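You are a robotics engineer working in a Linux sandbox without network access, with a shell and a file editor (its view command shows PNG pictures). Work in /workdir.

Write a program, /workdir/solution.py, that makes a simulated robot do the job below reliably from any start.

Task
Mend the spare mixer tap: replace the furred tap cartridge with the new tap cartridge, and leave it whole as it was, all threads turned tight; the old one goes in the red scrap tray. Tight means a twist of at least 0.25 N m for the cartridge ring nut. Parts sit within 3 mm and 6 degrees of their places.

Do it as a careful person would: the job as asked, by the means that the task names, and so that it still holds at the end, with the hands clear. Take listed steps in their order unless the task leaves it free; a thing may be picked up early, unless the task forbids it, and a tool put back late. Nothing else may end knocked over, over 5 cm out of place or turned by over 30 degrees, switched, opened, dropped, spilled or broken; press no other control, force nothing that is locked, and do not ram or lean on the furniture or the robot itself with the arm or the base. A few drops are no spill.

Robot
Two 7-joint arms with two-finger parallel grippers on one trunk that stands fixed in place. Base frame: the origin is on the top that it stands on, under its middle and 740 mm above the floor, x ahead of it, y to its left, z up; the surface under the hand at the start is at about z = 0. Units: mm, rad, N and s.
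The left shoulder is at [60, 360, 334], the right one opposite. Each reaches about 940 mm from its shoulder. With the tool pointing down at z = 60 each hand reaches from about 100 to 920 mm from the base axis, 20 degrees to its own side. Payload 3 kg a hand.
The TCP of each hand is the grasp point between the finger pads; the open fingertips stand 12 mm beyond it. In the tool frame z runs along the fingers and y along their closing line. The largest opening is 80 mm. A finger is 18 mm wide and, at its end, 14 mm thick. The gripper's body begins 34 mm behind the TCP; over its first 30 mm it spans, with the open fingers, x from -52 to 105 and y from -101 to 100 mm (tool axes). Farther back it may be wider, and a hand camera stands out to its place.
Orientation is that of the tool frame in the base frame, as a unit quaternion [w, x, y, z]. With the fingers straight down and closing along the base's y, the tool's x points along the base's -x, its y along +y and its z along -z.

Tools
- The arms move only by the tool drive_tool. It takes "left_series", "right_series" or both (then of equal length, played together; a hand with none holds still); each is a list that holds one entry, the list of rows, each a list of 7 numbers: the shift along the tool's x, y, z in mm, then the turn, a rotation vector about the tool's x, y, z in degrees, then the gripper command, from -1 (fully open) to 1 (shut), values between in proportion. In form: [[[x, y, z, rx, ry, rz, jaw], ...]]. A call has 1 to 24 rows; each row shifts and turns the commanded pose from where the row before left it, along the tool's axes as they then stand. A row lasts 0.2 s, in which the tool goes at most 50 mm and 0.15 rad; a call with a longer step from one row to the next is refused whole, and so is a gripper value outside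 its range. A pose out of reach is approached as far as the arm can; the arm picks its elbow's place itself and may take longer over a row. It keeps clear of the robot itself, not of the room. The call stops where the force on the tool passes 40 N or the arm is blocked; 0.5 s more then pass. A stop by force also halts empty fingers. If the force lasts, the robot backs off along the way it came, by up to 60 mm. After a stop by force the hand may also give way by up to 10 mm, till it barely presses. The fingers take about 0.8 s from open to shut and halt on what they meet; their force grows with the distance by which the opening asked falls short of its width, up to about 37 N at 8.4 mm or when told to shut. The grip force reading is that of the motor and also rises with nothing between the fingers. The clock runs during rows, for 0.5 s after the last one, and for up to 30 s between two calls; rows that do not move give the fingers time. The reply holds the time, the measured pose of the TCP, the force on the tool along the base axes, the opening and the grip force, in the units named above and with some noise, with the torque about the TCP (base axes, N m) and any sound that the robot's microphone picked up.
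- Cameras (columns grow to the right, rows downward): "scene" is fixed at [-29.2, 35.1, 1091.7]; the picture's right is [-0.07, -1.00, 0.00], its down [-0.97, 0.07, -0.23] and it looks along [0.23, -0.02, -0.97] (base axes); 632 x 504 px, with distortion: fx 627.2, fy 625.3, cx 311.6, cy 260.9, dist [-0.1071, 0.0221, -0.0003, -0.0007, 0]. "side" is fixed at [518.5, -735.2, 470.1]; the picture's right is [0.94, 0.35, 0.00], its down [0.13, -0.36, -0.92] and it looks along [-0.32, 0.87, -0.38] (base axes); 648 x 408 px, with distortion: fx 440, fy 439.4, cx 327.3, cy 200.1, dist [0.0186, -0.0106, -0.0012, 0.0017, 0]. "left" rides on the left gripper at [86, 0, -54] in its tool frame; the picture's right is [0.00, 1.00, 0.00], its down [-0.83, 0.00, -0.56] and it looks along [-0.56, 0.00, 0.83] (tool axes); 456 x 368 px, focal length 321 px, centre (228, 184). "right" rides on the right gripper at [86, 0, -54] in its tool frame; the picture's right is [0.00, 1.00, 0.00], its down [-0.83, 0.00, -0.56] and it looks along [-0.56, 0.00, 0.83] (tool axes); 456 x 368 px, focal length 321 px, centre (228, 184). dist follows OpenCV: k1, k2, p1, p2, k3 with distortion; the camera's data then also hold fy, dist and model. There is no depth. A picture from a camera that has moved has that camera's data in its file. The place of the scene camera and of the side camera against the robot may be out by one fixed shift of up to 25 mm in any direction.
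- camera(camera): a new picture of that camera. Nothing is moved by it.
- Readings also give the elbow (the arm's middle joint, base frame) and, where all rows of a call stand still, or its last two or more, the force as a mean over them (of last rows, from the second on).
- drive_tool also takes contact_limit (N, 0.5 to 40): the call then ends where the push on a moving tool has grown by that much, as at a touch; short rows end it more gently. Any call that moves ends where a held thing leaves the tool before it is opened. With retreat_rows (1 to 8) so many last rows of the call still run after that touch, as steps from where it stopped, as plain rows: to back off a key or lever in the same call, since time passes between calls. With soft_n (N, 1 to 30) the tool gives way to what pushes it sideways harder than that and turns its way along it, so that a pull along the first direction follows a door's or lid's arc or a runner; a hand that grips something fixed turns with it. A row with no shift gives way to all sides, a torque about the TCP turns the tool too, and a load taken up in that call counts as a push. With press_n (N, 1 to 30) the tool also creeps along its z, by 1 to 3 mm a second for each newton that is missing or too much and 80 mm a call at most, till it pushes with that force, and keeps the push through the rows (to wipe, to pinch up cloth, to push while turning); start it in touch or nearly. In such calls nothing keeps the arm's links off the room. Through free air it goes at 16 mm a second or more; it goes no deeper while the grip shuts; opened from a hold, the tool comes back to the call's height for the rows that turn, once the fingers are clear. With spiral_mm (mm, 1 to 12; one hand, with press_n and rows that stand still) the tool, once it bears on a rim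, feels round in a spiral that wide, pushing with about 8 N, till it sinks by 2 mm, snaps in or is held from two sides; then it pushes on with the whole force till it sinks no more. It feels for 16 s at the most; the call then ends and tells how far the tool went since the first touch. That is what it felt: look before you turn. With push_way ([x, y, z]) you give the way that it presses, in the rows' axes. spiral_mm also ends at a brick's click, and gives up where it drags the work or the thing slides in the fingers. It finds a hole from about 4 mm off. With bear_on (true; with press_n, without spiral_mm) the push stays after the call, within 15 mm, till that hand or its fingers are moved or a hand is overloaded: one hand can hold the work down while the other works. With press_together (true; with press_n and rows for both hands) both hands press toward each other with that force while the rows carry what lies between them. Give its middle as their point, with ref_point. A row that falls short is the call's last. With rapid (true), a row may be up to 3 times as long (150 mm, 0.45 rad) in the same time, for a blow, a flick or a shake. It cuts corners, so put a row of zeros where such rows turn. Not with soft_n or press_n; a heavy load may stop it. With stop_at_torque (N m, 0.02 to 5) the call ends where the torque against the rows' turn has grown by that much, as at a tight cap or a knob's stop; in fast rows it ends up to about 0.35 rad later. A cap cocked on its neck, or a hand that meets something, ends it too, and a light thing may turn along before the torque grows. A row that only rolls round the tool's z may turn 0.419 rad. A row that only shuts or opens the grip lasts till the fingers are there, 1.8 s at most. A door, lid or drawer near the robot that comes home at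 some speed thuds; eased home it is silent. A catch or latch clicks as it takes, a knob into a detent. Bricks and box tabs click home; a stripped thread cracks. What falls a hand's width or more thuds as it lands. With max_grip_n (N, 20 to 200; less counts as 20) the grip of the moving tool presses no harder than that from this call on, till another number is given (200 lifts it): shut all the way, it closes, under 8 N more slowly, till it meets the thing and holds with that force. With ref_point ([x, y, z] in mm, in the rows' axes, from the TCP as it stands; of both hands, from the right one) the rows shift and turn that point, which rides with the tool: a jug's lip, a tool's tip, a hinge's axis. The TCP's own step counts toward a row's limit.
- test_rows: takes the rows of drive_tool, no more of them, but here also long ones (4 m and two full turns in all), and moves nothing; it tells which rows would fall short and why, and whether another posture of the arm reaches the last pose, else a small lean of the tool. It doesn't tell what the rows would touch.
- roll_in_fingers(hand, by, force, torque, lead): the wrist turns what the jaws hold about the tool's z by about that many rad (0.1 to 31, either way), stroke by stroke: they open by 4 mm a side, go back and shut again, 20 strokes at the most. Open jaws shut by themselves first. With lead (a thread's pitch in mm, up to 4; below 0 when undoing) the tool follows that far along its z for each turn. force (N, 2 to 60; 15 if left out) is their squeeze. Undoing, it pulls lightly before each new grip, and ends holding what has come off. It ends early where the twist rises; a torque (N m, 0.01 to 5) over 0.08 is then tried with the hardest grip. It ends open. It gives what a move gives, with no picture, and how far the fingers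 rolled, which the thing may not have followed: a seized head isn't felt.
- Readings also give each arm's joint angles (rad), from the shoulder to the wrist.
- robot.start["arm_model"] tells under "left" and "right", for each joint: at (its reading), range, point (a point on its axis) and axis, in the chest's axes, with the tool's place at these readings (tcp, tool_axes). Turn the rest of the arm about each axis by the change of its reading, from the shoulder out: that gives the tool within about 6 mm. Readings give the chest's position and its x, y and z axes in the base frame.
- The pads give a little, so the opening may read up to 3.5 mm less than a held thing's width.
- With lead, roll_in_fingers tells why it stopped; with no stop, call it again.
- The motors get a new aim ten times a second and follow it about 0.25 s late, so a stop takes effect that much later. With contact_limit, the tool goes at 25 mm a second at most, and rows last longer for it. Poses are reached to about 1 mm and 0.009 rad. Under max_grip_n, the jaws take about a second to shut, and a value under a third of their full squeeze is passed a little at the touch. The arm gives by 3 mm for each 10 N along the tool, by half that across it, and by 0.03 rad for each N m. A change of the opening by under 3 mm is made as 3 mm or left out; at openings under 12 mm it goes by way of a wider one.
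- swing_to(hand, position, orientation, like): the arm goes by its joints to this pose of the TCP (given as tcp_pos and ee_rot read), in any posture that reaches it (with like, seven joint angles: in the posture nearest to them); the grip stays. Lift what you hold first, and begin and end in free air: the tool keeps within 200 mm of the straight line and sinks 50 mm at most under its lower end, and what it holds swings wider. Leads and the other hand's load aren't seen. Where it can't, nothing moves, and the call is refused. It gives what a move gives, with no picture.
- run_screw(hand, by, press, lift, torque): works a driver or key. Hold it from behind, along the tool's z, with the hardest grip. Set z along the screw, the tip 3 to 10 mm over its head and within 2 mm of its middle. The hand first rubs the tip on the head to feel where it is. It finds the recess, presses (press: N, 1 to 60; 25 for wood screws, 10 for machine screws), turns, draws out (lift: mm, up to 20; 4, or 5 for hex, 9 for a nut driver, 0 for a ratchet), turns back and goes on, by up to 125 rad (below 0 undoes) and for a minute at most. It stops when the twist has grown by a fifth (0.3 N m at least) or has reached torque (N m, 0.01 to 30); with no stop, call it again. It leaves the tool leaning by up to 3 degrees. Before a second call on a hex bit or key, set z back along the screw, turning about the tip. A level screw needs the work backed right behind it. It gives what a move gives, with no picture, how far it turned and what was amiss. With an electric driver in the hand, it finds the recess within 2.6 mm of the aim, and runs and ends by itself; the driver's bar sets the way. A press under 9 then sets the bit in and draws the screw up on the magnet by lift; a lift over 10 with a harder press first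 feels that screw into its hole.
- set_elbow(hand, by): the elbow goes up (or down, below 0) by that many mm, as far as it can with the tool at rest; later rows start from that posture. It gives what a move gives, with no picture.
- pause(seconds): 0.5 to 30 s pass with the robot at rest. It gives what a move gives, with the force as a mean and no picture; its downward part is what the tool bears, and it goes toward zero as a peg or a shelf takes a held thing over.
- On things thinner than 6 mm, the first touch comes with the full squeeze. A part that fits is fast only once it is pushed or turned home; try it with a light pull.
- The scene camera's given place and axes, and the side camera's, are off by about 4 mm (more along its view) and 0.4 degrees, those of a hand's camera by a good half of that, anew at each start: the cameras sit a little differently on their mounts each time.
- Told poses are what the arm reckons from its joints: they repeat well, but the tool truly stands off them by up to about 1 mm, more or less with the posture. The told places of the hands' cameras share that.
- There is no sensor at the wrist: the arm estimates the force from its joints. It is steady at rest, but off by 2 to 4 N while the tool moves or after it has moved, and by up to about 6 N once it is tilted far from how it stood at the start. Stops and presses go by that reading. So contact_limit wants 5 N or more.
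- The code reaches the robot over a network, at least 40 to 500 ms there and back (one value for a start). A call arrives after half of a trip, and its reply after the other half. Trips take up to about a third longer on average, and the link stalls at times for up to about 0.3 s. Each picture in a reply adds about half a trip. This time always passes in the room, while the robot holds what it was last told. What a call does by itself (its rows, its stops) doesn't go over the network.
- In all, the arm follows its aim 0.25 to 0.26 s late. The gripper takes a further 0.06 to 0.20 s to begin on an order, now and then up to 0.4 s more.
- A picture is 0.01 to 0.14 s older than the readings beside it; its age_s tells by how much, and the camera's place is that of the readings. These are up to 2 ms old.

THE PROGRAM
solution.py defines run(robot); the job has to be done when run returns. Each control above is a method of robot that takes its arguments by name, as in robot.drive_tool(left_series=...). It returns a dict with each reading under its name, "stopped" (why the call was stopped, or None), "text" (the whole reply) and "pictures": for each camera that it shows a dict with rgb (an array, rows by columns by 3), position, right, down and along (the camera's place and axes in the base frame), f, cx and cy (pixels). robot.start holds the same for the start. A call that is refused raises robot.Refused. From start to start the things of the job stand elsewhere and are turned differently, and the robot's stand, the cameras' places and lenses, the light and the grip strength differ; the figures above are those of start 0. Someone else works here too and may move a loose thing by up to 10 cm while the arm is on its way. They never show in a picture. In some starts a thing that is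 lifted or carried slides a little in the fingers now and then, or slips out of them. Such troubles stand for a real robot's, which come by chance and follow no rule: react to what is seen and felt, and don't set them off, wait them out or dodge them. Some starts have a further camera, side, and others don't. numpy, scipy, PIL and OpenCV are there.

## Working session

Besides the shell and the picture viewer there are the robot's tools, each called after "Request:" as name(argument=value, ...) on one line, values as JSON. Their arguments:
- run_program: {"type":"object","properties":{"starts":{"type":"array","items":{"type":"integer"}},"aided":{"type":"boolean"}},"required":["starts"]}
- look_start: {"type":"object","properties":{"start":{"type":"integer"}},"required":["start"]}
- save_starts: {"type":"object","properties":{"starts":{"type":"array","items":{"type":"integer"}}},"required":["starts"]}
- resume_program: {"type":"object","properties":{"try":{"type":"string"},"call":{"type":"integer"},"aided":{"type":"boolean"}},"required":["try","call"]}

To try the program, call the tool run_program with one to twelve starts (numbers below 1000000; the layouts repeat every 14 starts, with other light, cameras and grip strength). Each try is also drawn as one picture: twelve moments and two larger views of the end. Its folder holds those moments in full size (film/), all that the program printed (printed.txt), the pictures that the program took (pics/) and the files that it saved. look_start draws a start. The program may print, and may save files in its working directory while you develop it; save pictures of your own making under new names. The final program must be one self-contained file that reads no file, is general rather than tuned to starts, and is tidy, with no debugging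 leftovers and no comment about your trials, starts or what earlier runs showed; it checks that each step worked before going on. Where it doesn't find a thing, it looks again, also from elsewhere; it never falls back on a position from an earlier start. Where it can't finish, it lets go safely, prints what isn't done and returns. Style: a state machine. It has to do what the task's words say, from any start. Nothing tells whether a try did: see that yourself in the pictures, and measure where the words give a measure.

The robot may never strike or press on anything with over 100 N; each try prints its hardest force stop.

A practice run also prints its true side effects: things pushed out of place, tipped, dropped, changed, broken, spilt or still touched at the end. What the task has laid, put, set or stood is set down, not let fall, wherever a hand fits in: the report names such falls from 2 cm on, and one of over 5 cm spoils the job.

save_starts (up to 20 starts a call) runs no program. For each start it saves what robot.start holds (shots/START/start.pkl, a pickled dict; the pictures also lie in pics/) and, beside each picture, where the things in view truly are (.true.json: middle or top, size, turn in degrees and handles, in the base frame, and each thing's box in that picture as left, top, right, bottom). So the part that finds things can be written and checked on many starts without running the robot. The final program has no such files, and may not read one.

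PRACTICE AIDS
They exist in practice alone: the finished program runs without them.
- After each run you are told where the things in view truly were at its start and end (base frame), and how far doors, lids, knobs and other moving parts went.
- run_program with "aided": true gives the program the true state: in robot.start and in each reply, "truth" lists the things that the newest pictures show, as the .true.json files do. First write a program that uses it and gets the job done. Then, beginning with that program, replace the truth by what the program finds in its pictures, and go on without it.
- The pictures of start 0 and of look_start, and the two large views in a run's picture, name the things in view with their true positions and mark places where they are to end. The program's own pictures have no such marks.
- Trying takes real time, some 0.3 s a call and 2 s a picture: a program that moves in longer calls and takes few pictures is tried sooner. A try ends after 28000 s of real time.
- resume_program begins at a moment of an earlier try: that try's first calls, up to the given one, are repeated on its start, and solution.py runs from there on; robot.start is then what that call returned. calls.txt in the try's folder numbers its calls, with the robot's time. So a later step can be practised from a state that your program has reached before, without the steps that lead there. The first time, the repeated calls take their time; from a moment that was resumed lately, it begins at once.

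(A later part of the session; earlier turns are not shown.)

```bash
cd /workdir/dev; sed -n 1,420p src/f_job.py
```

```text
# --------------------------------------------------------------------------------------- job

HOVER = 65.0            # a grasp is looked at from this far back
HAND_HEIGHT = 105.0     # the least height of an empty hand on its way
CARRY_HEIGHT = 40.0     # how high a part is lifted off the table
SAG = 20.0              # how much lower a part may hang that has slipped
TIGHT_TWIST = 0.5       # N m, twice what the ring nut needs
SEEN = 0.22             # the share of its edges from which on a thing counts as seen
GLIMPSED = 0.17         # the same for a thing that is seen from two sides
FLAT = (5, 5, 0, 0, 0, 5)       # leeways for a fit: on a level surface, and any way at all
FREE = (5, 5, 5, 9, 9, 9)
PITCHES = (0, -12, -25, -35, -50, 12, 22, 30, 36)                         # of the grasps worth trying
LEVER_TURNS = np.array([0, 12, -12, 24, -24, 180, 168, 192, 156, 204.0])     # of the hand against the handle


class State(Enum):
    SURVEY = auto()         # map the table from above
    MEASURE_TAP = auto()    # find the tap exactly with the hand's camera
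    DECIDE = auto()         # choose the next step from where the parts are
    FETCH = auto()          # take a part up from the table, or pull it off the tap
    SHIFT = auto()          # get any hold on a part that lies too cramped for a proper one
    UNSCREW = auto()        # undo the ring nut and lift it off
    PARK = auto()           # stand the held part on the table
    SCRAP = auto()          # set the old cartridge down in the tray
    MOUNT = auto()          # put the held part on the tap
    TIGHTEN = auto()        # screw the ring nut tight
    SEARCH = auto()         # look for a part that is not where it was
    RECOVER = auto()        # get clear after a step has gone wrong
    RESCUE = auto()         # put a part that is held askew down in the open
    INSPECT = auto()        # look the finished job over and withdraw
    GIVE_UP = auto()        # let go safely and say what is not done
    DONE = auto()


class Job:
    """The state machine. Each state does one step, checks it, and returns the next state."""

    STEPS, TROUBLES = 160, 14       # it gives up after so many of either

    def __init__(self, robot):
        self.robot, self.room = robot, Room()
        self.arms = [Arm(robot, side, self.room) for side in ("left", "right")]
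        self.worker = self.arm = None       # the arm that works on the tap, and the one that is in use
        self.tap = self.tray = None
        self.overheads, self.close_views = [], []
        self.scene_shift = np.zeros(3)      # the error of the scene camera's told place
        self.measured = False
        self.lies = {}                      # the parts that are not in the hand, as last seen
        self.lost = {}                      # the parts to be searched for, with the places where they last were
        self.part = None                    # the part that the present step is about
        self.hold = None                    # how the hand holds it, while it does
        self.screwed = THREAD_TURN          # how far the ring nut is turned on
        self.strokes = None                 # the yaws between which the hand can turn the ring nut
        self.lever_costs = None             # what speaks against each of the LEVER_TURNS on the tap
        self.scrapped, self.fitted = False, []
        self.tried_tray = set()             # the arms that cannot reach the tray

    def run(self):
        state, troubles = State.SURVEY, 0
        for step in count():
            if state is State.DONE:
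                return
            try:
                if state is not State.GIVE_UP and (step > self.STEPS or troubles > self.TROUBLES):
                    raise Stuck("too much has gone wrong")
                state = getattr(self, state.name.lower())()
            except (Trouble, self.robot.Refused) as trouble:
                print(f"{state.name.lower()}: {trouble}")
                state, troubles = State.RECOVER, troubles + 1
            except Exception as reason:
                print(f"Giving up: {reason}.")
                state = State.DONE if state is State.GIVE_UP else State.GIVE_UP

    # The states.

    def survey(self):
        pictures = self.robot.start["pictures"]
        self.overheads = [View(pictures["scene"])]
        self.close_views = [View(pictures[arm.side]) for arm in self.arms]
        self.spot_layout()
        for arm in self.arms[::-1]:
            self.put_away(arm)
        self.overheads.insert(0, self.overhead())
        self.spot_layout()
        arm = self.bring_out(self.arms[0]) if self.tap is None or self.tray is None else self.arms[0]
        self.arm, rest = arm, arm.pose
        for twist in (0, 1.6 * arm.twist_middle):
            if arm.travel(rest + [0, 0, 0, twist, 0]):
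                self.close_views.append(arm.look())
        self.spot_layout()
        if self.tap is None or self.tray is None:
            raise Stuck("the tap or the scrap tray is nowhere to be seen")
        self.worker = self.arms[0]
        return State.MEASURE_TAP

    def measure_tap(self):
        arm, rough, whole = self.bring_out(self.worker), self.tap.foot, assembly([LEVER, NUT, OLD])
        poses = self.poses_over(rough, 235.0)
        costs, views = arm.cost(poses, 0), []
        while not views:
            pose = arm.reach(poses, costs, 0)
            if pose is None:
                raise Stuck("the tap cannot be made out from close by")
            costs[abs(wrap(poses[:, 3] - pose[3])) < 25] = np.inf
            view = arm.look()
            found = search(whole, [Lie.standing(rough, 0, turn) for turn in range(0, 360, 6)], view, 36, FLAT)
            found = fit(whole, found.lie, [view], (5, 5, 3, 0, 0, 5))
            views = [view] * int(found.share > 0.3)
        self.place_tap(found.lie)
        for z, sides in ((225, (0.05, 0.9)), (175, (0.92, 0.5, 0.05))):
            low, high = self.yaw_window(z, 140, 80)
            for side in sides:
                if arm.travel(pose_at(self.tap.foot, z, low + side * (high - low))):
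                    arm.raise_elbow()
                    views.append(arm.look())
        tap, arm.mount = calibrate(whole, self.tap, views)
        self.place_tap(tap)

        self.scene_shift = tap.foot - rough
        for view in self.overheads:
            view.origin = view.told_origin + self.scene_shift
        self.overheads.append(self.overhead())
        self.close_views += views
        self.measured = True
        self.spot_layout()
        self.strokes = self.yaw_window(NUT.seat + NUT.grip, 120, NUT.width + 16)
        self.lever_costs = self.rate_lever_turns()
        if NEW not in self.lies:
            self.lost[NEW] = tap.foot
        return State.DECIDE

    def decide(self):
        due = next((part for part in (NEW, NUT, LEVER) if part not in self.fitted), None)
        in_the_way = [part for part in (LEVER, NUT, OLD, NEW) if part not in self.fitted and self.on_tap(part)]
        if self.hold:
            if self.part is OLD:
                return State.SCRAP
            return State.MOUNT if self.part is due and self.scrapped and not in_the_way else State.PARK
        if self.lost:
            self.part = next(iter(self.lost))
            return State.SEARCH
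        if due is NUT and in_the_way == [NUT] and self.on_thread():
            return State.TIGHTEN
        self.part = in_the_way[0] if in_the_way else due if self.scrapped else OLD
        if self.part is None:
            return State.INSPECT
        return State.UNSCREW if self.part is NUT and self.on_thread() else State.FETCH

    def fetch(self):
        part, lie = self.part, self.lies[self.part]
        from_tap, grasps = self.on_tap(part), self.grasps(part, lie)
        if not grasps:
            return State.SHIFT
        poses, widths, costs = grasps
        back = max(HOVER, HAND_HEIGHT - lie.at(part.middle)[2])
        opening = min(widths[costs.argmin()] + (26 if from_tap else 34), 80)
        pose = self.reach_by_either(poses, costs, back, self.around(part), opening)
        if pose is None:
            return State.SHIFT
        width, grasp = widths[(poses == pose).all(axis=1)][0], Lie.of_tool(pose).within(lie)

        for distance in (0,) if from_tap else (28, 0):
            if not self.see_again(part, SEEN if distance else SEEN / 2):
                self.arm.move(backed_off(pose, back))
                return self.lose(part, lie.at(part.middle))
            tool = grasp.out_of(self.lies[part])
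            if apart(tool.foot, pose) > 9 and distance:
                return State.DECIDE
            self.approach(backed_off(pose_of(tool.foot, tool.axes), distance))
        self.close_on(width)
        self.take_up(self.lies[part])
        self.lift()
        return State.DECIDE

    def shift(self):
        part, lie = self.part, self.lies[self.part]
        back = max(HOVER, HAND_HEIGHT - lie.at(part.middle)[2])
        for opening, ignore in () if self.on_tap(part) else ((62, []), (80, []), (80, ["margin"])):
            poses = self.rough_grasps(part, lie, opening)
            pose = self.reach_by_either(poses, abs(poses[:, 4]) / 3 + poses[:, 2], back, self.around(part) + ignore, opening)
            if pose is not None:
                break
        else:
            raise Stuck(f"neither hand can get at the {part.name}")
        if not self.see_again(part, SEEN / 2) or apart(self.lies[part].foot, lie.foot) > 6:
            return self.lose(part, lie.at(part.middle))
        self.approach(pose)
        self.arm.grip = self.arm.jaws(*np.linspace(opening, 0, 12), 0)
        self.take_up(lie)
        return State.RESCUE if self.arm.grip > 4 else State.RECOVER

    def unscrew(self):
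        low, high = self.strokes
        arm = self.grip_nut(low)
        while True:
            self.screwed -= high - low
            self.stroke(high)
            if self.screwed < 240:
                z = arm.measured()[2]
                arm.move(raised(arm.pose, 4.5), rest=3)
                if arm.measured()[2] > z + 3 and arm.force()[2] > -5:
                    break
            if self.screwed < -THREAD_TURN:
                raise Stuck("the ring nut does not come loose")
            self.grip_nut(low, again=True)
        self.screwed = 0.0
        self.take_up(Lie.standing(self.tap.foot, arm.measured()[2] - NUT.grip))
        self.lift()
        return State.DECIDE

    def park(self):
        arm, part = self.arm, self.part
        poses, costs = self.free_spots()
        pose = arm.reach(raised(poses, CARRY_HEIGHT), costs, 0, onward=-CARRY_HEIGHT - 4)
        if pose is None:
            raise Stuck(f"there is no room for the {part.name}")
        lie = self.set_down(0.0)
        if lie.tilt > 8 or part.lowest(lie) > 4:
            return self.lose(part, lie.at(part.middle))
        self.note(part, Lie.standing(lie.foot, 0, lie.heading))
        return State.DECIDE

    def scrap(self):
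        arm, height = self.arm, TRAY_RIM + 18
        for _ in range(4):
            poses, costs = self.tray_poses()
            if arm.reach(raised(poses, height - TRAY_FLOOR), costs, 0, onward=TRAY_FLOOR - height) is None:
                if arm.side in self.tried_tray:
                    raise Stuck("the scrap tray is out of reach")
                self.tried_tray.add(arm.side)
                return State.PARK
            floor = spot_tray_floor(arm.look(), self.tray.foot)
            if floor is not None and apart(floor, self.held().at(OLD.middle)) < 25:
                break
            self.find_tray(floor)
        else:
            raise Trouble("the scrap tray is not under the hand")
        arm.move(arm.pose + np.r_[(floor - self.held().at(OLD.middle))[:2] / 2, 0, 0, 0])
        lie = self.set_down(TRAY_FLOOR)
        self.scrapped = self.shows_in_tray(arm.look())
        return State.DECIDE if self.scrapped else self.lose(OLD, lie.foot)

    def mount(self):
        arm, part = self.arm, self.part
        entry = MOUTH if part is NEW else STEM_TOP
        home = part.seat + (THREAD_PITCH * THREAD_TURN / 360 if part is NUT else 0)
        if arm is not self.worker or abs(self.hold.upright_pitch) > (27 if part is NEW else 14):
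            return State.PARK
        if part is LEVER:
            yaws = [self.tap.heading + arm.measured()[3] - self.held().heading]
        elif part is NUT:
            yaws = self.strokes[1] - np.arange(0, 30, 5.0)
        else:
            yaws = np.arange(0, 360, 15.0)
        poses = np.array([self.hold.pose_for(self.tap.foot, home, yaw) for yaw in yaws])
        costs = arm.cost(raised(poses, -8 * (part is NEW)), 0, self.around(part)) + np.arange(len(yaws)) * (part is NUT) * 5
        pose = arm.reach(raised(poses, entry + 20 - home), costs, 0, onward=home - entry - 20)
        if pose is None:
            return State.PARK

        for ahead, aside in ((0, 0), (0, 0), (1.6, 0), (-1.6, 0), (0, 1.6), (0, -1.6)):
            view = arm.look()
            self.see_held(view)
            aim = self.see_tap(view).foot + ahead * level(pose[3]) + aside * level(pose[3] + 90)
            arm.move(self.hold.pose_for(aim, entry + 5, pose[3]), rest=2)
            arm.settle(0.5)
            arm.lower(self.hold.pose_for(aim, home - 1, pose[3]))
            if part is LEVER and self.held().foot[2] > home + 3.5:
                arm.feel_in()
            if self.held().foot[2] < home + 3.5:
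                break
            arm.move(raised(arm.pose, entry + 20 - self.held().foot[2]), step=8, rest=1)
        else:
            print(f"The {part.name} does not go on; taking it anew.")
            return State.PARK

        arm.press({NEW: 26, NUT: 7, LEVER: 33}[part], 5)
        self.note(part, Lie.standing(self.tap.foot, home, self.tap.heading))
        self.release()
        for _ in range(2):
            if part is LEVER and not arm.latched:
                self.press_lever()
        if not self.check_seat(part, home) or part is LEVER and not arm.latched:
            return self.lose(part, self.tap.foot)
        if part is not NUT:
            self.fitted.append(part)
        return State.DECIDE

    def tighten(self):
        low, high = self.strokes
        arm = self.grip_nut(high)
        while self.screwed < THREAD_TURN - 90:
            turn = min(high - low, THREAD_TURN - 70 - self.screwed)
            self.screwed += turn
            if self.stroke(high - turn, stop_at_torque=0.6):
                self.screwed = THREAD_TURN
            self.grip_nut(high, again=True)
        for _ in range(8):
            tight = arm.roll(by=6.0, force=60, torque=TIGHT_TWIST, lead=THREAD_PITCH)
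            if tight:
                break
        self.screwed = THREAD_TURN
        self.note(NUT, Lie.standing(self.tap.foot, NUT.seat))
        self.release()
        arm.untwist()
        if not tight or not self.check_seat(NUT, NUT.seat):
            raise Trouble("the ring nut is not tight on its seat")
        self.fitted.append(NUT)
        return State.DECIDE

    def search(self):
        part = self.part
        self.room.things["unseen"] = [Block(self.tap.foot, 170, 45)]
        for place in self.places_to_search(self.lost[part]):
            view = self.look_at(place, 265)
            for guess in self.guesses(part, view, place) if view else ():
                lie = self.confirm(part, guess, view)
                if lie:
                    del self.lost[part], self.room.things["unseen"]
                    self.note(part, lie)
                    self.map_room()
                    self.scrapped |= part is OLD and self.surface(lie.at(part.middle)) == TRAY_FLOOR
                    return State.DECIDE
        raise Stuck(f"the {part.name} is nowhere to be found")

    def recover(self):
        arm = self.arm
        if arm is None or not self.measured:
            raise Stuck("the tap could not be measured")
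        grip, arm.grip = arm.grip, 0.0
        arm.grip = opening = arm.jaws(arm.opening)
        if self.hold and opening < 4:
            self.lose(self.part, self.held().at(self.part.middle))
        if self.hold and opening < grip - 3:
            return State.RESCUE
        if not self.hold:
            arm.jaws(max(opening + 16, 40))
            arm.move(backed_off(arm.pose, 30), step=8)
            arm.move(raised(arm.pose, np.clip(200 - arm.pose[2], 0, 40)), step=8, rest=1)
        else:
            self.lift()
        return State.DECIDE

    def rescue(self):
        arm, lie = self.arm, self.held()
        self.take_up(Lie(lie.foot - SAG * UP, lie.axes))
        self.get_clear()
        places, room = self.free_places()
        poses = arm.pose + (places - point(lie.at(self.part.middle), self.part.lowest(self.held()) - 15)) @ np.eye(3, 5)
        if arm.reach(poses, apart(poses, arm.pose) / 4 - np.minimum(room, 90) + arm.cost(poses, 0), 0) is None:
            raise Stuck(f"there is no room for the {self.part.name}")
        self.lower_and_let_go()
        return self.lose(self.part, arm.pose)

    def inspect(self):
        for arm in self.arms:
            self.put_away(arm)
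        if not self.worker.latched:
            self.fitted.remove(LEVER)
            return State.DECIDE
        if not self.shows_in_tray(self.overhead()):
            view = self.look_at(self.tray.foot, 265)
            if view and not self.shows_in_tray(view):
                self.scrapped = False
                return self.lose(OLD, self.tray.foot)
            self.put_away(self.arm)
        print("The tap has its new cartridge, and the old one is in the scrap tray.")
        return State.DONE

    def give_up(self):
        undone = [f"the {part.name} is not fitted" for part in (NEW, NUT, LEVER) if part not in self.fitted]
        print("Not done:", "; ".join(["the old cartridge is not in the tray"] * (not self.scrapped) + undone))
        for step in (self.park, self.lower_and_let_go, lambda: self.put_away(self.arm)):
            with suppress(Trouble, Stuck, self.robot.Refused):
                if self.arm and (self.hold or step != self.park):
                    step()
        return State.DONE

    # What is where.

    def note(self, part, lie):
        self.lies[part] = lie
        self.room.things[part.name] = [Block(centre, centre[2] + 0.7 * radius, radius) for centre, radius in
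                                       zip(lie.at(part.balls[:, :3]), part.balls[:, 3])]

    def forget(self, part):
        self.lies.pop(part, None)
        self.room.things.pop(part.name, None)

    def lose(self, part, place):
        print(f"Looking for the {part.name}.")
        self.forget(part)
        self.lost[part], self.hold, self.arm.load = place, None, NO_LOAD
        return State.DECIDE

    def take_up(self, lie):
        """From now on the part, which lies so, rides with the hand."""
        self.forget(self.part)
        self.hold = Hold(self.part, lie.within(self.arm.tool()))
        self.arm.load = np.c_[self.hold.lie.at(self.part.balls[:, :3]), self.part.balls[:, 3]]

    def held(self):
        return self.hold.lie.out_of(self.arm.tool())

    def on_tap(self, part):
        middle = self.lies[part].at(part.middle) if part in self.lies else None
        return middle is not None and apart(middle, self.tap.foot) < 35 and middle[2] > 65

    def on_thread(self):
        return self.on_tap(NUT) and self.lies[NUT].foot[2] < NUT.seat + 7.5

    def around(self, part):
        """The things that the hand may come close to when it handles this part."""
        if part in self.lies and not self.on_tap(part):
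            return [part.name, "tray"]
        return ["tap", part.name] + [other.name for other in self.lies if self.on_tap(other)]

    def place_tap(self, lie):
        tap = self.tap = Lie.standing(lie.foot, 0, lie.heading)
        self.room.things["tap"] = [Block(tap.foot, MOUTH, 26), Block(tap.foot, 7, 0, tap.heading, PLATE),
```

```bash
cd /workdir/dev; sed -n 420,860p src/f_job.py
```

```text
        self.room.things["tap"] = [Block(tap.foot, MOUTH, 26), Block(tap.foot, 7, 0, tap.heading, PLATE),
                                   Block(tap.foot, 18, 0, tap.heading, PLINTH),
                                   Block(tap.at((55, 0, 0)), 75, 15, tap.heading, (50, 0))]
        for part in (LEVER, NUT, OLD):
            self.note(part, Lie.standing(tap.foot, part.seat, tap.heading))

    def place_tray(self, place, heading):
        self.tray = Lie.standing(place, 0, heading)
        self.room.things["tray"] = [Block(place, TRAY_RIM, 12, heading, np.array(TRAY) - 10)]
        self.room.things["tray's rim"] = [
            Block(self.tray.foot + TRAY[n % 2] * level(heading + 90 * n), TRAY_RIM, 0, heading + 90 * n, (0, TRAY[1 - n % 2]))
            for n in range(4)]

    # Seeing.

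    def overhead(self):
        view = View(self.robot.camera(camera="scene")["pictures"]["scene"])
        view.origin = view.told_origin + self.scene_shift
        return view

    def spot_layout(self):
        """Take from the pictures so far where the things roughly are, and map the room round them."""
        def first(spot):
            return next((found for found in map(spot, self.overheads + self.close_views) if found is not None), None)

        tap, tray, blue = None if self.measured else first(spot_tap), first(spot_tray), first(spot_blue)
        if tap is not None:
            self.tap = Lie.standing(tap)
            self.room.things["tap"] = [Block(tap, 150, 125)]
            self.arms.sort(key=lambda arm: abs(apart(tap, arm.shoulder) - 500))
        if tray is not None:
            self.place_tray(*tray[:2])
        if blue is not None:
            self.note(NEW, Lie.standing(blue))
        self.map_room()

    def map_room(self):
        small = [(thing.foot, half[0] + 10) for thing, half in ((self.tap, PLATE), (self.tray, TRAY)) if thing]
        self.room.map(self.overheads, self.close_views, small)

    def see_tap(self, view):
        """Where this picture shows the tap; seen from the pose of the work, it shares that pose's errors."""
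        found = fit(assembly(filter(self.on_tap, self.lies)), self.tap, [view], (0.7, 0.7, 0.7, 0, 0, 0))
        return found.lie if found.share > SEEN else self.tap

    def see_on_tap(self, part, view):
        """The part's lie on the tap, or None if this picture looks more like the tap without it."""
        tap = self.see_tap(view)
        if part is LEVER:
            lies = [Lie.standing(tap.foot, part.seat + rise, turn) for rise in (0, 6) for turn in range(0, 360, 6)]
            tap = Lie.standing(tap.foot, tap.foot[2], search(part.solids, lies, view, 0, (1, 1, 3, 0, 0, 5)).lie.heading)
        rest = assembly(other for other in self.lies if other is not part and self.on_tap(other))
        heights = part.seat + np.arange(-2, 13, 0.5)
        gains = [Outline(rest + [solid.lifted(z) for solid in part.solids], tap, view).gain(tap) for z in heights]
        if max(gains) - Outline(rest, tap, view).gain(tap) < (-20 if part is NUT else 60):
            return None
        return Lie.standing(tap.foot, heights[np.argmax(gains)], tap.heading)

    def see_again(self, part, least):
        """Check from close by that the part is where it was, and bring its lie on the table up to date."""
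        view = self.arm.look()
        if self.on_tap(part):
            return self.see_on_tap(part, view) is not None
        found = search(part.solids, [self.lies[part]], view, 14, FLAT)
        if found.share > SEEN:
            self.note(part, found.lie)
        return found.share > least

    def see_held(self, view):
        """Measure how the part lies in the fingers now: it may have slid down or swung."""
        tool, long = self.arm.tool(), self.part in (OLD, NEW)
        leeway = (0.7 * long, 2, 4, 0, 3 * long, 0)
        guesses = [self.hold.lie.nudged(np.array([*tool.axes[2] * -slide, 0, swing, 0]))
                   for slide, swing in [(0, 0), (3.5, 0), (7, 0), (12, 0)] + [(0, 7), (0, -7)] * long]
        fits = [fit(self.part.solids, guess.out_of(tool), [view], leeway, tool) for guess in guesses]
        found = max(fits, key=lambda found: found.gain * (1.12 if found is fits[0] else 1))
        if found.share > (0.15 if abs(self.hold.upright_pitch) < 30 else 0.28):
            self.take_up(found.lie)

    def check_seat(self, part, z):
        """Tell whether a picture shows the part on the tap at this height, and facing the tap's way."""
        lie = self.see_on_tap(part, self.arm.look())
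        return lie is not None and abs(lie.foot[2] - z) < 3 and abs(wrap(lie.heading - self.tap.heading)) < 4

    def shows_in_tray(self, view):
        """Tell whether this picture shows something of the old cartridge's size amid the tray's red."""
        points = GRID + 0.7 * TRAY_RIM * UP
        red = (view.from_above(view.red, points) > 0.5) & (apart(GRID, self.tray.foot) < 190)
        if not red.any():
            return False
        inside = cv2.fillConvexPoly(np.zeros(red.shape, np.uint8), cv2.convexHull(max(blobs(red), key=len)), 1)
        other = cv2.erode(inside, disc(2)) & (view.from_above(~view.red & ~view.table, points) > 0.5)
        return cv2.morphologyEx(other, cv2.MORPH_OPEN, disc(2)).any()

    def find_tray(self, floor):
        """The tray is not where it was: go by the piece of it that shows, or look for it from above."""
        if floor is None:
            self.put_away(self.arm)
            found = spot_tray(self.overhead())
            self.bring_out(self.arm)
            if found is None:
                raise Trouble("the scrap tray is not to be seen")
        self.place_tray(*((floor, self.tray.heading) if floor is not None else found[:2]))

    def look_at(self, place, distance, unlike=None):
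        """A hand's picture of a place from this far, if possible from another side than a given view; or None."""
        target = point(place, 110 if apart(place, self.tap.foot) < 30 else 15)
        yaws, pitches, farther = np.array(list(product(np.arange(0, 360, 15.0), (0, -15, -30, 15), (0, 100)))).T
        poses = np.c_[np.tile(target, (len(yaws), 1)), yaws, pitches]
        poses[:, :3] -= tool_axes(poses) @ CAMERA + (distance + farther[:, None]) * (tool_axes(poses) @ CAMERA_AIM)
        poses[:, 2] = np.maximum(poses[:, 2], HAND_HEIGHT)
        costs = abs(pitches + 5) / 3 + farther / 3
        if unlike:
            costs += np.maximum(75 - abs(wrap(poses[:, 3] - bearing(target - unlike.origin))), 0) / 2
        return None if self.reach_by_either(poses, costs, 0, [], 80.0) is None else self.arm.look()

    def places_to_search(self, last):
        """Where a part was last, then what has changed as seen from above, then all over the table."""
        yield last
        for arm in self.arms:
            self.put_away(arm)
        spots = self.strange_spots(self.overhead(), last, 900, self.overheads[0])
        yield from sorted(spots, key=lambda spot: apart(spot, last))[:6]
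        places = GRID[45::45, 10::45].reshape(-1, 3)
        places = places[self.room.clearance(places, 0.0, self.arm, self.room.things) > 0]
        yield from places[np.argsort(apart(places, last))][:20]

    def strange_spots(self, view, near, span, before=None):
        """Places where this picture shows something small that is not known, or that an earlier one did not show."""
        def in_sight(spot):
            ray = spot + 20 * UP + np.arange(0, 400, 8)[:, None] * unit(view.origin - spot)
            looker = None if before else self.arm
            return self.room.clearance(ray[ray[:, 2] < view.origin[2]], 0.0, looker, self.room.things).min() > -10

        blocks = [block for name, blocks in self.room.things.items() for block in blocks
                  if name not in ("unseen", "tray") and (block.height > 20 or not before)]
        known = view.covered(block.corners() for block in blocks) | (view.unchanged(before) if before else False)
        return list(filter(in_sight, spot_loose(view, known, near, span)))

    def surface(self, place):
        """The height of what a thing at this place rests on."""
        for thing, half, z in ((self.tap, PLINTH, 18.0), (self.tap, PLATE, 6.5), (self.tray, TRAY, TRAY_FLOOR)):
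            if (abs(thing.local(point(place, 0))[:2]) < half).all():
                return z
        return 0.0

    def unexplained(self, view):
        """This view without the edges of the tap and of the other parts."""
        others = view.covered(lie.at(solid.places) for part, lie in self.lies.items() for solid in part.solids)
        return view.without(ndimage.binary_dilation(others), self.tap.at(Outline(TAP, self.tap, view).places))

    def guesses(self, part, view, place):
        """The lies that this picture suggests for the part round the place, the likeliest first."""
        spots = [spot for spot in self.strange_spots(view, place, 190) if view.project(spot)[1] < 0.8 * len(view.rgb)][:5]
        spots += [place] * all(apart(spot, place) > 20 for spot in spots)
        plain = self.unexplained(view)
        fits = [search(part.solids, part.rests(spot, self.surface(spot)), plain, 20, FLAT) for spot in spots]
        lies = [found.lie for found in sorted(fits, key=lambda found: -found.share) if found.share > GLIMPSED][:3]
        seated = self.see_on_tap(part, view) if apart(place, self.tap.foot) < 150 else None
        return [seated] * (seated is not None) + lies

    def confirm(self, part, guess, first):
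        """Look at a guess closely from another side. Returns the part's lie, if both pictures show it."""
        place = guess.at(part.middle)
        second = self.look_at(place, 175, first)
        if second is None:
            return None
        if place[2] > 65:
            return self.see_on_tap(part, second)
        views = [self.unexplained(view) for view in (first, second)]
        self.close_views += views
        lies = [guess, search(part.solids, part.rests(place, self.surface(place)), views[1], 12, FLAT).lie]
        found = best_of(fit(part.solids, lie, views, FLAT) for lie in lies)
        free = best_of(fit(part.solids, lie, views, FREE) for lie in lies)
        if free.gain > 1.25 * found.gain and self.arm is self.worker:
            found = free
        column, row = np.maximum(second.project(found.lie.at(part.middle)).astype(int) - 25, 0)
        blue = second.blue[row:row + 50, column:column + 50].sum() > 375
        return found.lie if found.share > GLIMPSED and blue == (part is NEW) else None

    # Choosing poses.

    def poses_over(self, place, z):
        return np.array([pose_at(place, z, yaw) for yaw in np.arange(0, 360, 15.0)])

    def yaw_window(self, z, most, opening):
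        """With the hand over the tap: the widest range of yaw, up to the given one, that it has at this height."""
        arm = self.worker
        yaws = bearing(self.tap.foot - arm.shoulder) + arm.twist_middle + np.arange(-140, 141, 5.0)
        poses = np.array([pose_at(self.tap.foot, z, yaw) for yaw in yaws])
        room = np.minimum(arm.clearance(poses, ["tap"] + [part.name for part in (LEVER, NUT, OLD, NEW)], opening), 45)
        steps = most // 5
        while steps > 5:
            least = np.lib.stride_tricks.sliding_window_view(room, steps + 1).min(axis=1)
            first = np.argmax(least - abs(np.arange(len(least)) - len(least) / 2) / 10)
            if least[first] < 8:
                steps -= 1
                continue
            barred = [end for end, beyond in ((first, -6), (first + steps, 6))
                      if not arm.can_turn(poses[first + steps // 2], poses[end] + [0, 0, -2, beyond, 0])]
            if not barred:
                return yaws[first], yaws[first + steps]
            room[barred] = 0
        raise Stuck("there is no room to turn the hand over the tap")

    def rate_lever_turns(self):
        """With the hand over the tap: what speaks against each turn of the hand for pressing the lever on."""
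        arm = self.worker
        poses = np.array([pose_at(self.tap.foot, LEVER.seat + LEVER.grip, self.tap.heading + turn) for turn in LEVER_TURNS])
        costs = arm.cost(poses, HOVER, ["tap"] + [part.name for part in (LEVER, NUT, OLD, NEW)], 68.0)
        cramped = [np.isinf(cost) or not arm.can_turn(pose, raised(pose, -14)) for pose, cost in zip(poses, costs)]
        return np.minimum(costs + abs(wrap(LEVER_TURNS)) / 12 + 20 * np.array(cramped), 80)

    def grasps(self, part, lie):
        """Poses that take hold of the part, with its width at each and what speaks against each."""
        axis, floor, slanted = lie.axes[:, 2], part.lowest(lie), 8 < lie.tilt < 172
        if slanted:
            yaws = bearing(axis) + np.array([0.0, 180.0])
        elif part is LEVER:
            yaws = bearing(lie.axes[:, 0]) + (LEVER_TURNS if lie.tilt < 90 else np.array([90, -90, 70, -70, 110, -110]))
        else:
            yaws = np.arange(0, 360, 15.0)
        against = np.zeros(len(yaws))
        if part is LEVER and lie.tilt <= 8:
            against = 1.5 * self.lever_costs
        options = []
        for (rank, (height, width)), (yaw, cost), pitch in product(enumerate(part.grips), zip(yaws, against), PITCHES):
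            if pitch and self.on_tap(part) and not slanted:
                continue
            pose = np.r_[lie.at((0, 0, height)), yaw, pitch]
            rise = max(floor + 1 + least_height(pitch) - pose[2], 0)
            pose = raised(pose, rise)
            if rise > 6 or not straddles(pose, width, part, lie):
                continue
            hold = Hold(part, lie.within(Lie.of_tool(pose)))
            if part is OLD:
                cost += abs(pitch)
            else:
                cost += 1.2 * min(abs(hold.upright_pitch), 25) + 2 * hold.best_pitch()[1]
            options.append((pose, width, cost + 12 * (rank if lie.tilt < 45 else len(part.grips) - 1 - rank)))
        return [np.array(column) for column in zip(*options)]

    def rough_grasps(self, part, lie, opening):
        """Poses at any yaw that have the part between the fingers, which will turn it as they close."""
        places = lie.at([part.middle, (0, 0, part.skin[:, 2].max() / 2)])
        poses = [np.r_[place + rise * UP, yaw, pitch]
                 for place, rise, yaw, pitch in product(places, (0, 6), range(0, 360, 15), (0, -20, -40, 18, 30))]
        return np.array([pose for pose in poses if pose[2] > part.lowest(lie) + least_height(pose[4])
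                         and straddles(pose, opening - 9, part, lie)]).reshape(-1, 5)

    def free_places(self):
        """Places of free table within the worker's reach, and the room round each."""
        places = GRID[::3, ::3].reshape(-1, 3)
        reach = apart(places, self.worker.shoulder)
        places = places[(places[:, 0] > 80) & (apart(places, self.tap.foot) < 520) & (reach > 320) & (reach < 780)]
        room = self.room.clearance(places + 15 * UP, 0.0, self.arm)
        between = np.linspace(places, self.tap.foot, 12) + 40 * UP
        usable = (room > 26) & (self.room.clearance(between, 0.0, self.arm, self.room.things).min(axis=0) > 0)
        if not usable.any():
            raise Stuck(f"there is no room for the {self.part.name}")
        return places[usable], room[usable]

    def free_spots(self):
        """Poses that set the held part down as upright as can be, on free table where the worker can take it again."""
        arm, part = self.arm, self.part
        pitch, _ = self.hold.best_pitch()
        fall = self.hold.fall(pitch)
        places, room = self.free_places()
        wanted = 45 if abs(pitch - self.hold.upright_pitch) < 8 else 90
        costs = apart(places, self.tap.foot) / 12 - np.minimum(room, wanted) / 2

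        yaws = np.arange(0, 360, 20.0)
        poses = places[:, None] @ np.eye(3, 5) + np.array([self.hold.pose_for((0, 0), fall, yaw, pitch) for yaw in yaws])
        again = places[:, None] @ np.eye(3, 5) + np.array([pose_at((0, 0), part.grip, yaw) for yaw in yaws])
        if part is LEVER:
            turn = LEVER_TURNS[self.lever_costs.argmin()]
            again[..., 3] += self.hold.lie.out_of(Lie.of_tool(pose_at((0, 0), 0, 0, pitch))).heading + turn
        load, arm.load = arm.load, NO_LOAD
        regrasp = self.worker.cost(again, HOVER, ["arms"] * (arm is not self.worker), 80.0)
        arm.load = load
        regrasp = regrasp if part is LEVER else regrasp.min(axis=1, keepdims=True)
        twisting = abs(arm.polar(poses)[..., 3] - arm.polar(arm.pose)[3]) / 30
        costs = costs[:, None] + twisting + np.minimum(regrasp, 200) + arm.cost(poses, 35, opening=70.0)
        best = np.arange(len(places)), costs.argmin(axis=1)
        return poses[best], costs[best]

    def tray_poses(self):
        """Poses that set the old cartridge down in the tray, standing or lying."""
        arm, poses, costs = self.arm, [], []
        outward = bearing(self.tray.foot - arm.shoulder)
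        for pitch, twist in product(np.arange(-35, 21, 5.0), range(-120, 121, 30)):
            tilt = abs(wrap(pitch - self.hold.upright_pitch))
            if not self.hold.fall(pitch):
                poses.append(self.hold.pose_for(self.tray.foot + 8 * level(outward), TRAY_FLOOR, outward + twist, pitch))
                costs.append(min(tilt, abs(tilt - 90)) * 0.8)
        poses = np.array(poses)
        return poses, costs + arm.cost(poses, HOVER, ["tray"], 50.0)

    # Going places.

    def reach_by_either(self, poses, costs, back, ignore, opening):
        """Let whichever hand can go and wait so far behind the best of these poses. Returns that pose, or None."""
        for arm in self.arms if len(poses) else ():
            total = costs + arm.cost(poses, back, ignore + ["arms"] * (arm is not self.arm), opening)
            if np.isfinite(total).any():
                self.bring_out(arm).jaws(opening)
                pose = arm.reach(poses, total, back)
                if pose is not None:
                    return pose
        return None

    def put_away(self, arm):
        """An idle arm goes up and aside; one beside the tap points away from it, to leave the most room."""
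        if arm.way_back is not None:
            return
        outward = np.sign(arm.shoulder[1])
        poses = arm.aloft(outward * np.arange(30.0, -70, -10))
        poses = np.vstack([poses[arm.clearance(poses) > arm.ROOMY], arm.home])
        if arm.reach(poses, np.arange(len(poses)), 0) is None:
            raise Stuck(f"the {arm.side} arm cannot withdraw")
        arm.swing(arm.pose)
        arm.way_back = arm.polar(arm.pose)[0]
        if self.tap and apart(self.tap.foot, arm.shoulder) < 420 and arm is not self.arms[0] and len(self.fitted) < 3:
            arm.sweep(outward * np.clip(abs(wrap(bearing(arm.shoulder - self.tap.foot))) - 10, 80, 150))

    def bring_out(self, arm):
        for other in self.arms:
            if other is not arm:
                self.put_away(other)
        if arm.way_back is not None:
            turn = arm.polar(arm.pose)[0]
            for turn in np.linspace(turn, arm.way_back, int(np.ceil(abs(turn - arm.way_back) / 50)) + 1)[1:]:
                arm.swing(arm.aloft(turn))
        self.arm, arm.way_back = arm, None
        return arm

    # Handling.

    def approach(self, pose):
        if self.arm.move(pose, step=8, rest=2, contact_limit=12):
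            raise Trouble(f"something is in the way of the {self.part.name}")
        self.arm.settle(0.8)

    def close_on(self, width):
        self.arm.grip = self.arm.jaws(width + 6, width + 3, width, width - 3, 0, 0)
        if abs(self.arm.grip - width) > 4.5:
            self.lose(self.part, self.arm.pose)
            raise Trouble(f"the fingers closed to {self.arm.grip:.0f} mm, not on the {self.part.name}")

    def get_clear(self):
        """Draw the held part off the tap, or lift it off the table."""
        arm, lie = self.arm, self.held()
        low = self.part.lowest(lie)
        if apart(lie.foot, self.tap.foot) < 20 and low > 30:
            top = STEM_TOP if self.on_tap(OLD) or self.on_tap(NEW) else MOUTH
            arm.move(raised(arm.pose, max(top + 18 - low, 5)), step=4, rest=1)
        elif low < CARRY_HEIGHT:
            arm.move(backed_off(arm.pose, (CARRY_HEIGHT - low) / max(np.cos(np.radians(arm.pose[4])), 0.6)), step=10, rest=1)

    def lift(self):
        self.get_clear()
        self.see_held(self.arm.look())

    def set_down(self, z):
        """Lower the held part till it touches the surface at this height, and let go. Returns how it lay then."""
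        arm = self.arm
        self.see_held(arm.look())
        fall = self.hold.fall(arm.pose[4])
        floor = z + hang(TIP_CORNERS, arm.pose[4]) + 1
        arm.lower(raised(arm.pose, max(z + (fall or -3) - self.part.lowest(self.held()), floor - arm.pose[2])))
        lie = self.held()
        if self.part.lowest(lie) > z + fall + 10:
            self.room.things[f"obstacle {len(self.room.things)}"] = [Block(lie.foot, self.part.lowest(lie), 30)]
            raise Trouble(f"the {self.part.name} has touched something on its way down")
        arm.ease()
        self.note(self.part, lie)
        self.release()
        return lie

    def release(self):
        arm = self.arm
        width = float(arm.read("opening"))
        self.hold, arm.load = None, NO_LOAD
        arm.jaws(width + 3, width + 9, width + 26)
        arm.move(backed_off(arm.pose, 35))
        arm.move(raised(arm.pose, max(HOVER - 35, HAND_HEIGHT - arm.pose[2])), rest=1)
        arm.settle()

    def lower_and_let_go(self):
        arm = self.arm
        if self.hold:
            arm.move(pose_at(arm.pose, least_height(arm.pose[4]) + 2, *arm.pose[3:]), step=3, contact_limit=7)
        if arm.opening == 0:
            self.release()

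    def nut_pose(self, place, yaw):
        undone = THREAD_TURN - np.clip(self.screwed, 0, THREAD_TURN)
        return pose_at(place, NUT.seat + NUT.grip + THREAD_PITCH * undone / 360, yaw)

    def grip_nut(self, yaw, again=False):
        """Take hold of the ring nut on its thread: coming from afar, or again after a stroke."""
        self.part, arm, pose = NUT, self.bring_out(self.worker), self.nut_pose(self.tap.foot, yaw)
        if again:
            arm.move(self.nut_pose(arm.pose, arm.pose[3]))
            arm.jaws(NUT.width + 16)
            arm.drive(np.linspace(arm.pose, pose, int(np.ceil(abs(yaw - arm.pose[3]) / 22)) + 1)[1:])
            arm.settle()
        else:
            arm.jaws(NUT.width + 24)
            if arm.reach(pose[None], [0], HOVER) is None:
                raise Stuck("the hand cannot get at the ring nut")
            self.approach(pose)
            arm.pose = pose
        self.close_on(NUT.width)
        return arm

    def stroke(self, yaw, **options):
        """Turn the gripped nut to this yaw, following its thread; screwing on, bear on it a little."""
        arm = self.arm
        pose = raised(self.nut_pose(self.tap.foot, yaw), -1.5 * (yaw < arm.pose[3]))
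        rows = int(np.ceil(abs(yaw - arm.pose[3]) / 12))
        return arm.drive([*np.linspace(arm.pose, pose, rows + 1)[1:], pose], **options)

    def press_lever(self):
        """Press the lever home with the shut fingers."""
        arm = self.arm
        arm.jaws(0)
        top = pose_at(self.tap.foot, LEVER.seat + 27 + FINGERTIP, arm.pose[3])
        arm.move(raised(top, 40))
        arm.lower(top)
        arm.press(35, 6)
        arm.move(raised(top, 40))
        arm.jaws(68)


def run(robot):
    Job(robot).run()
```

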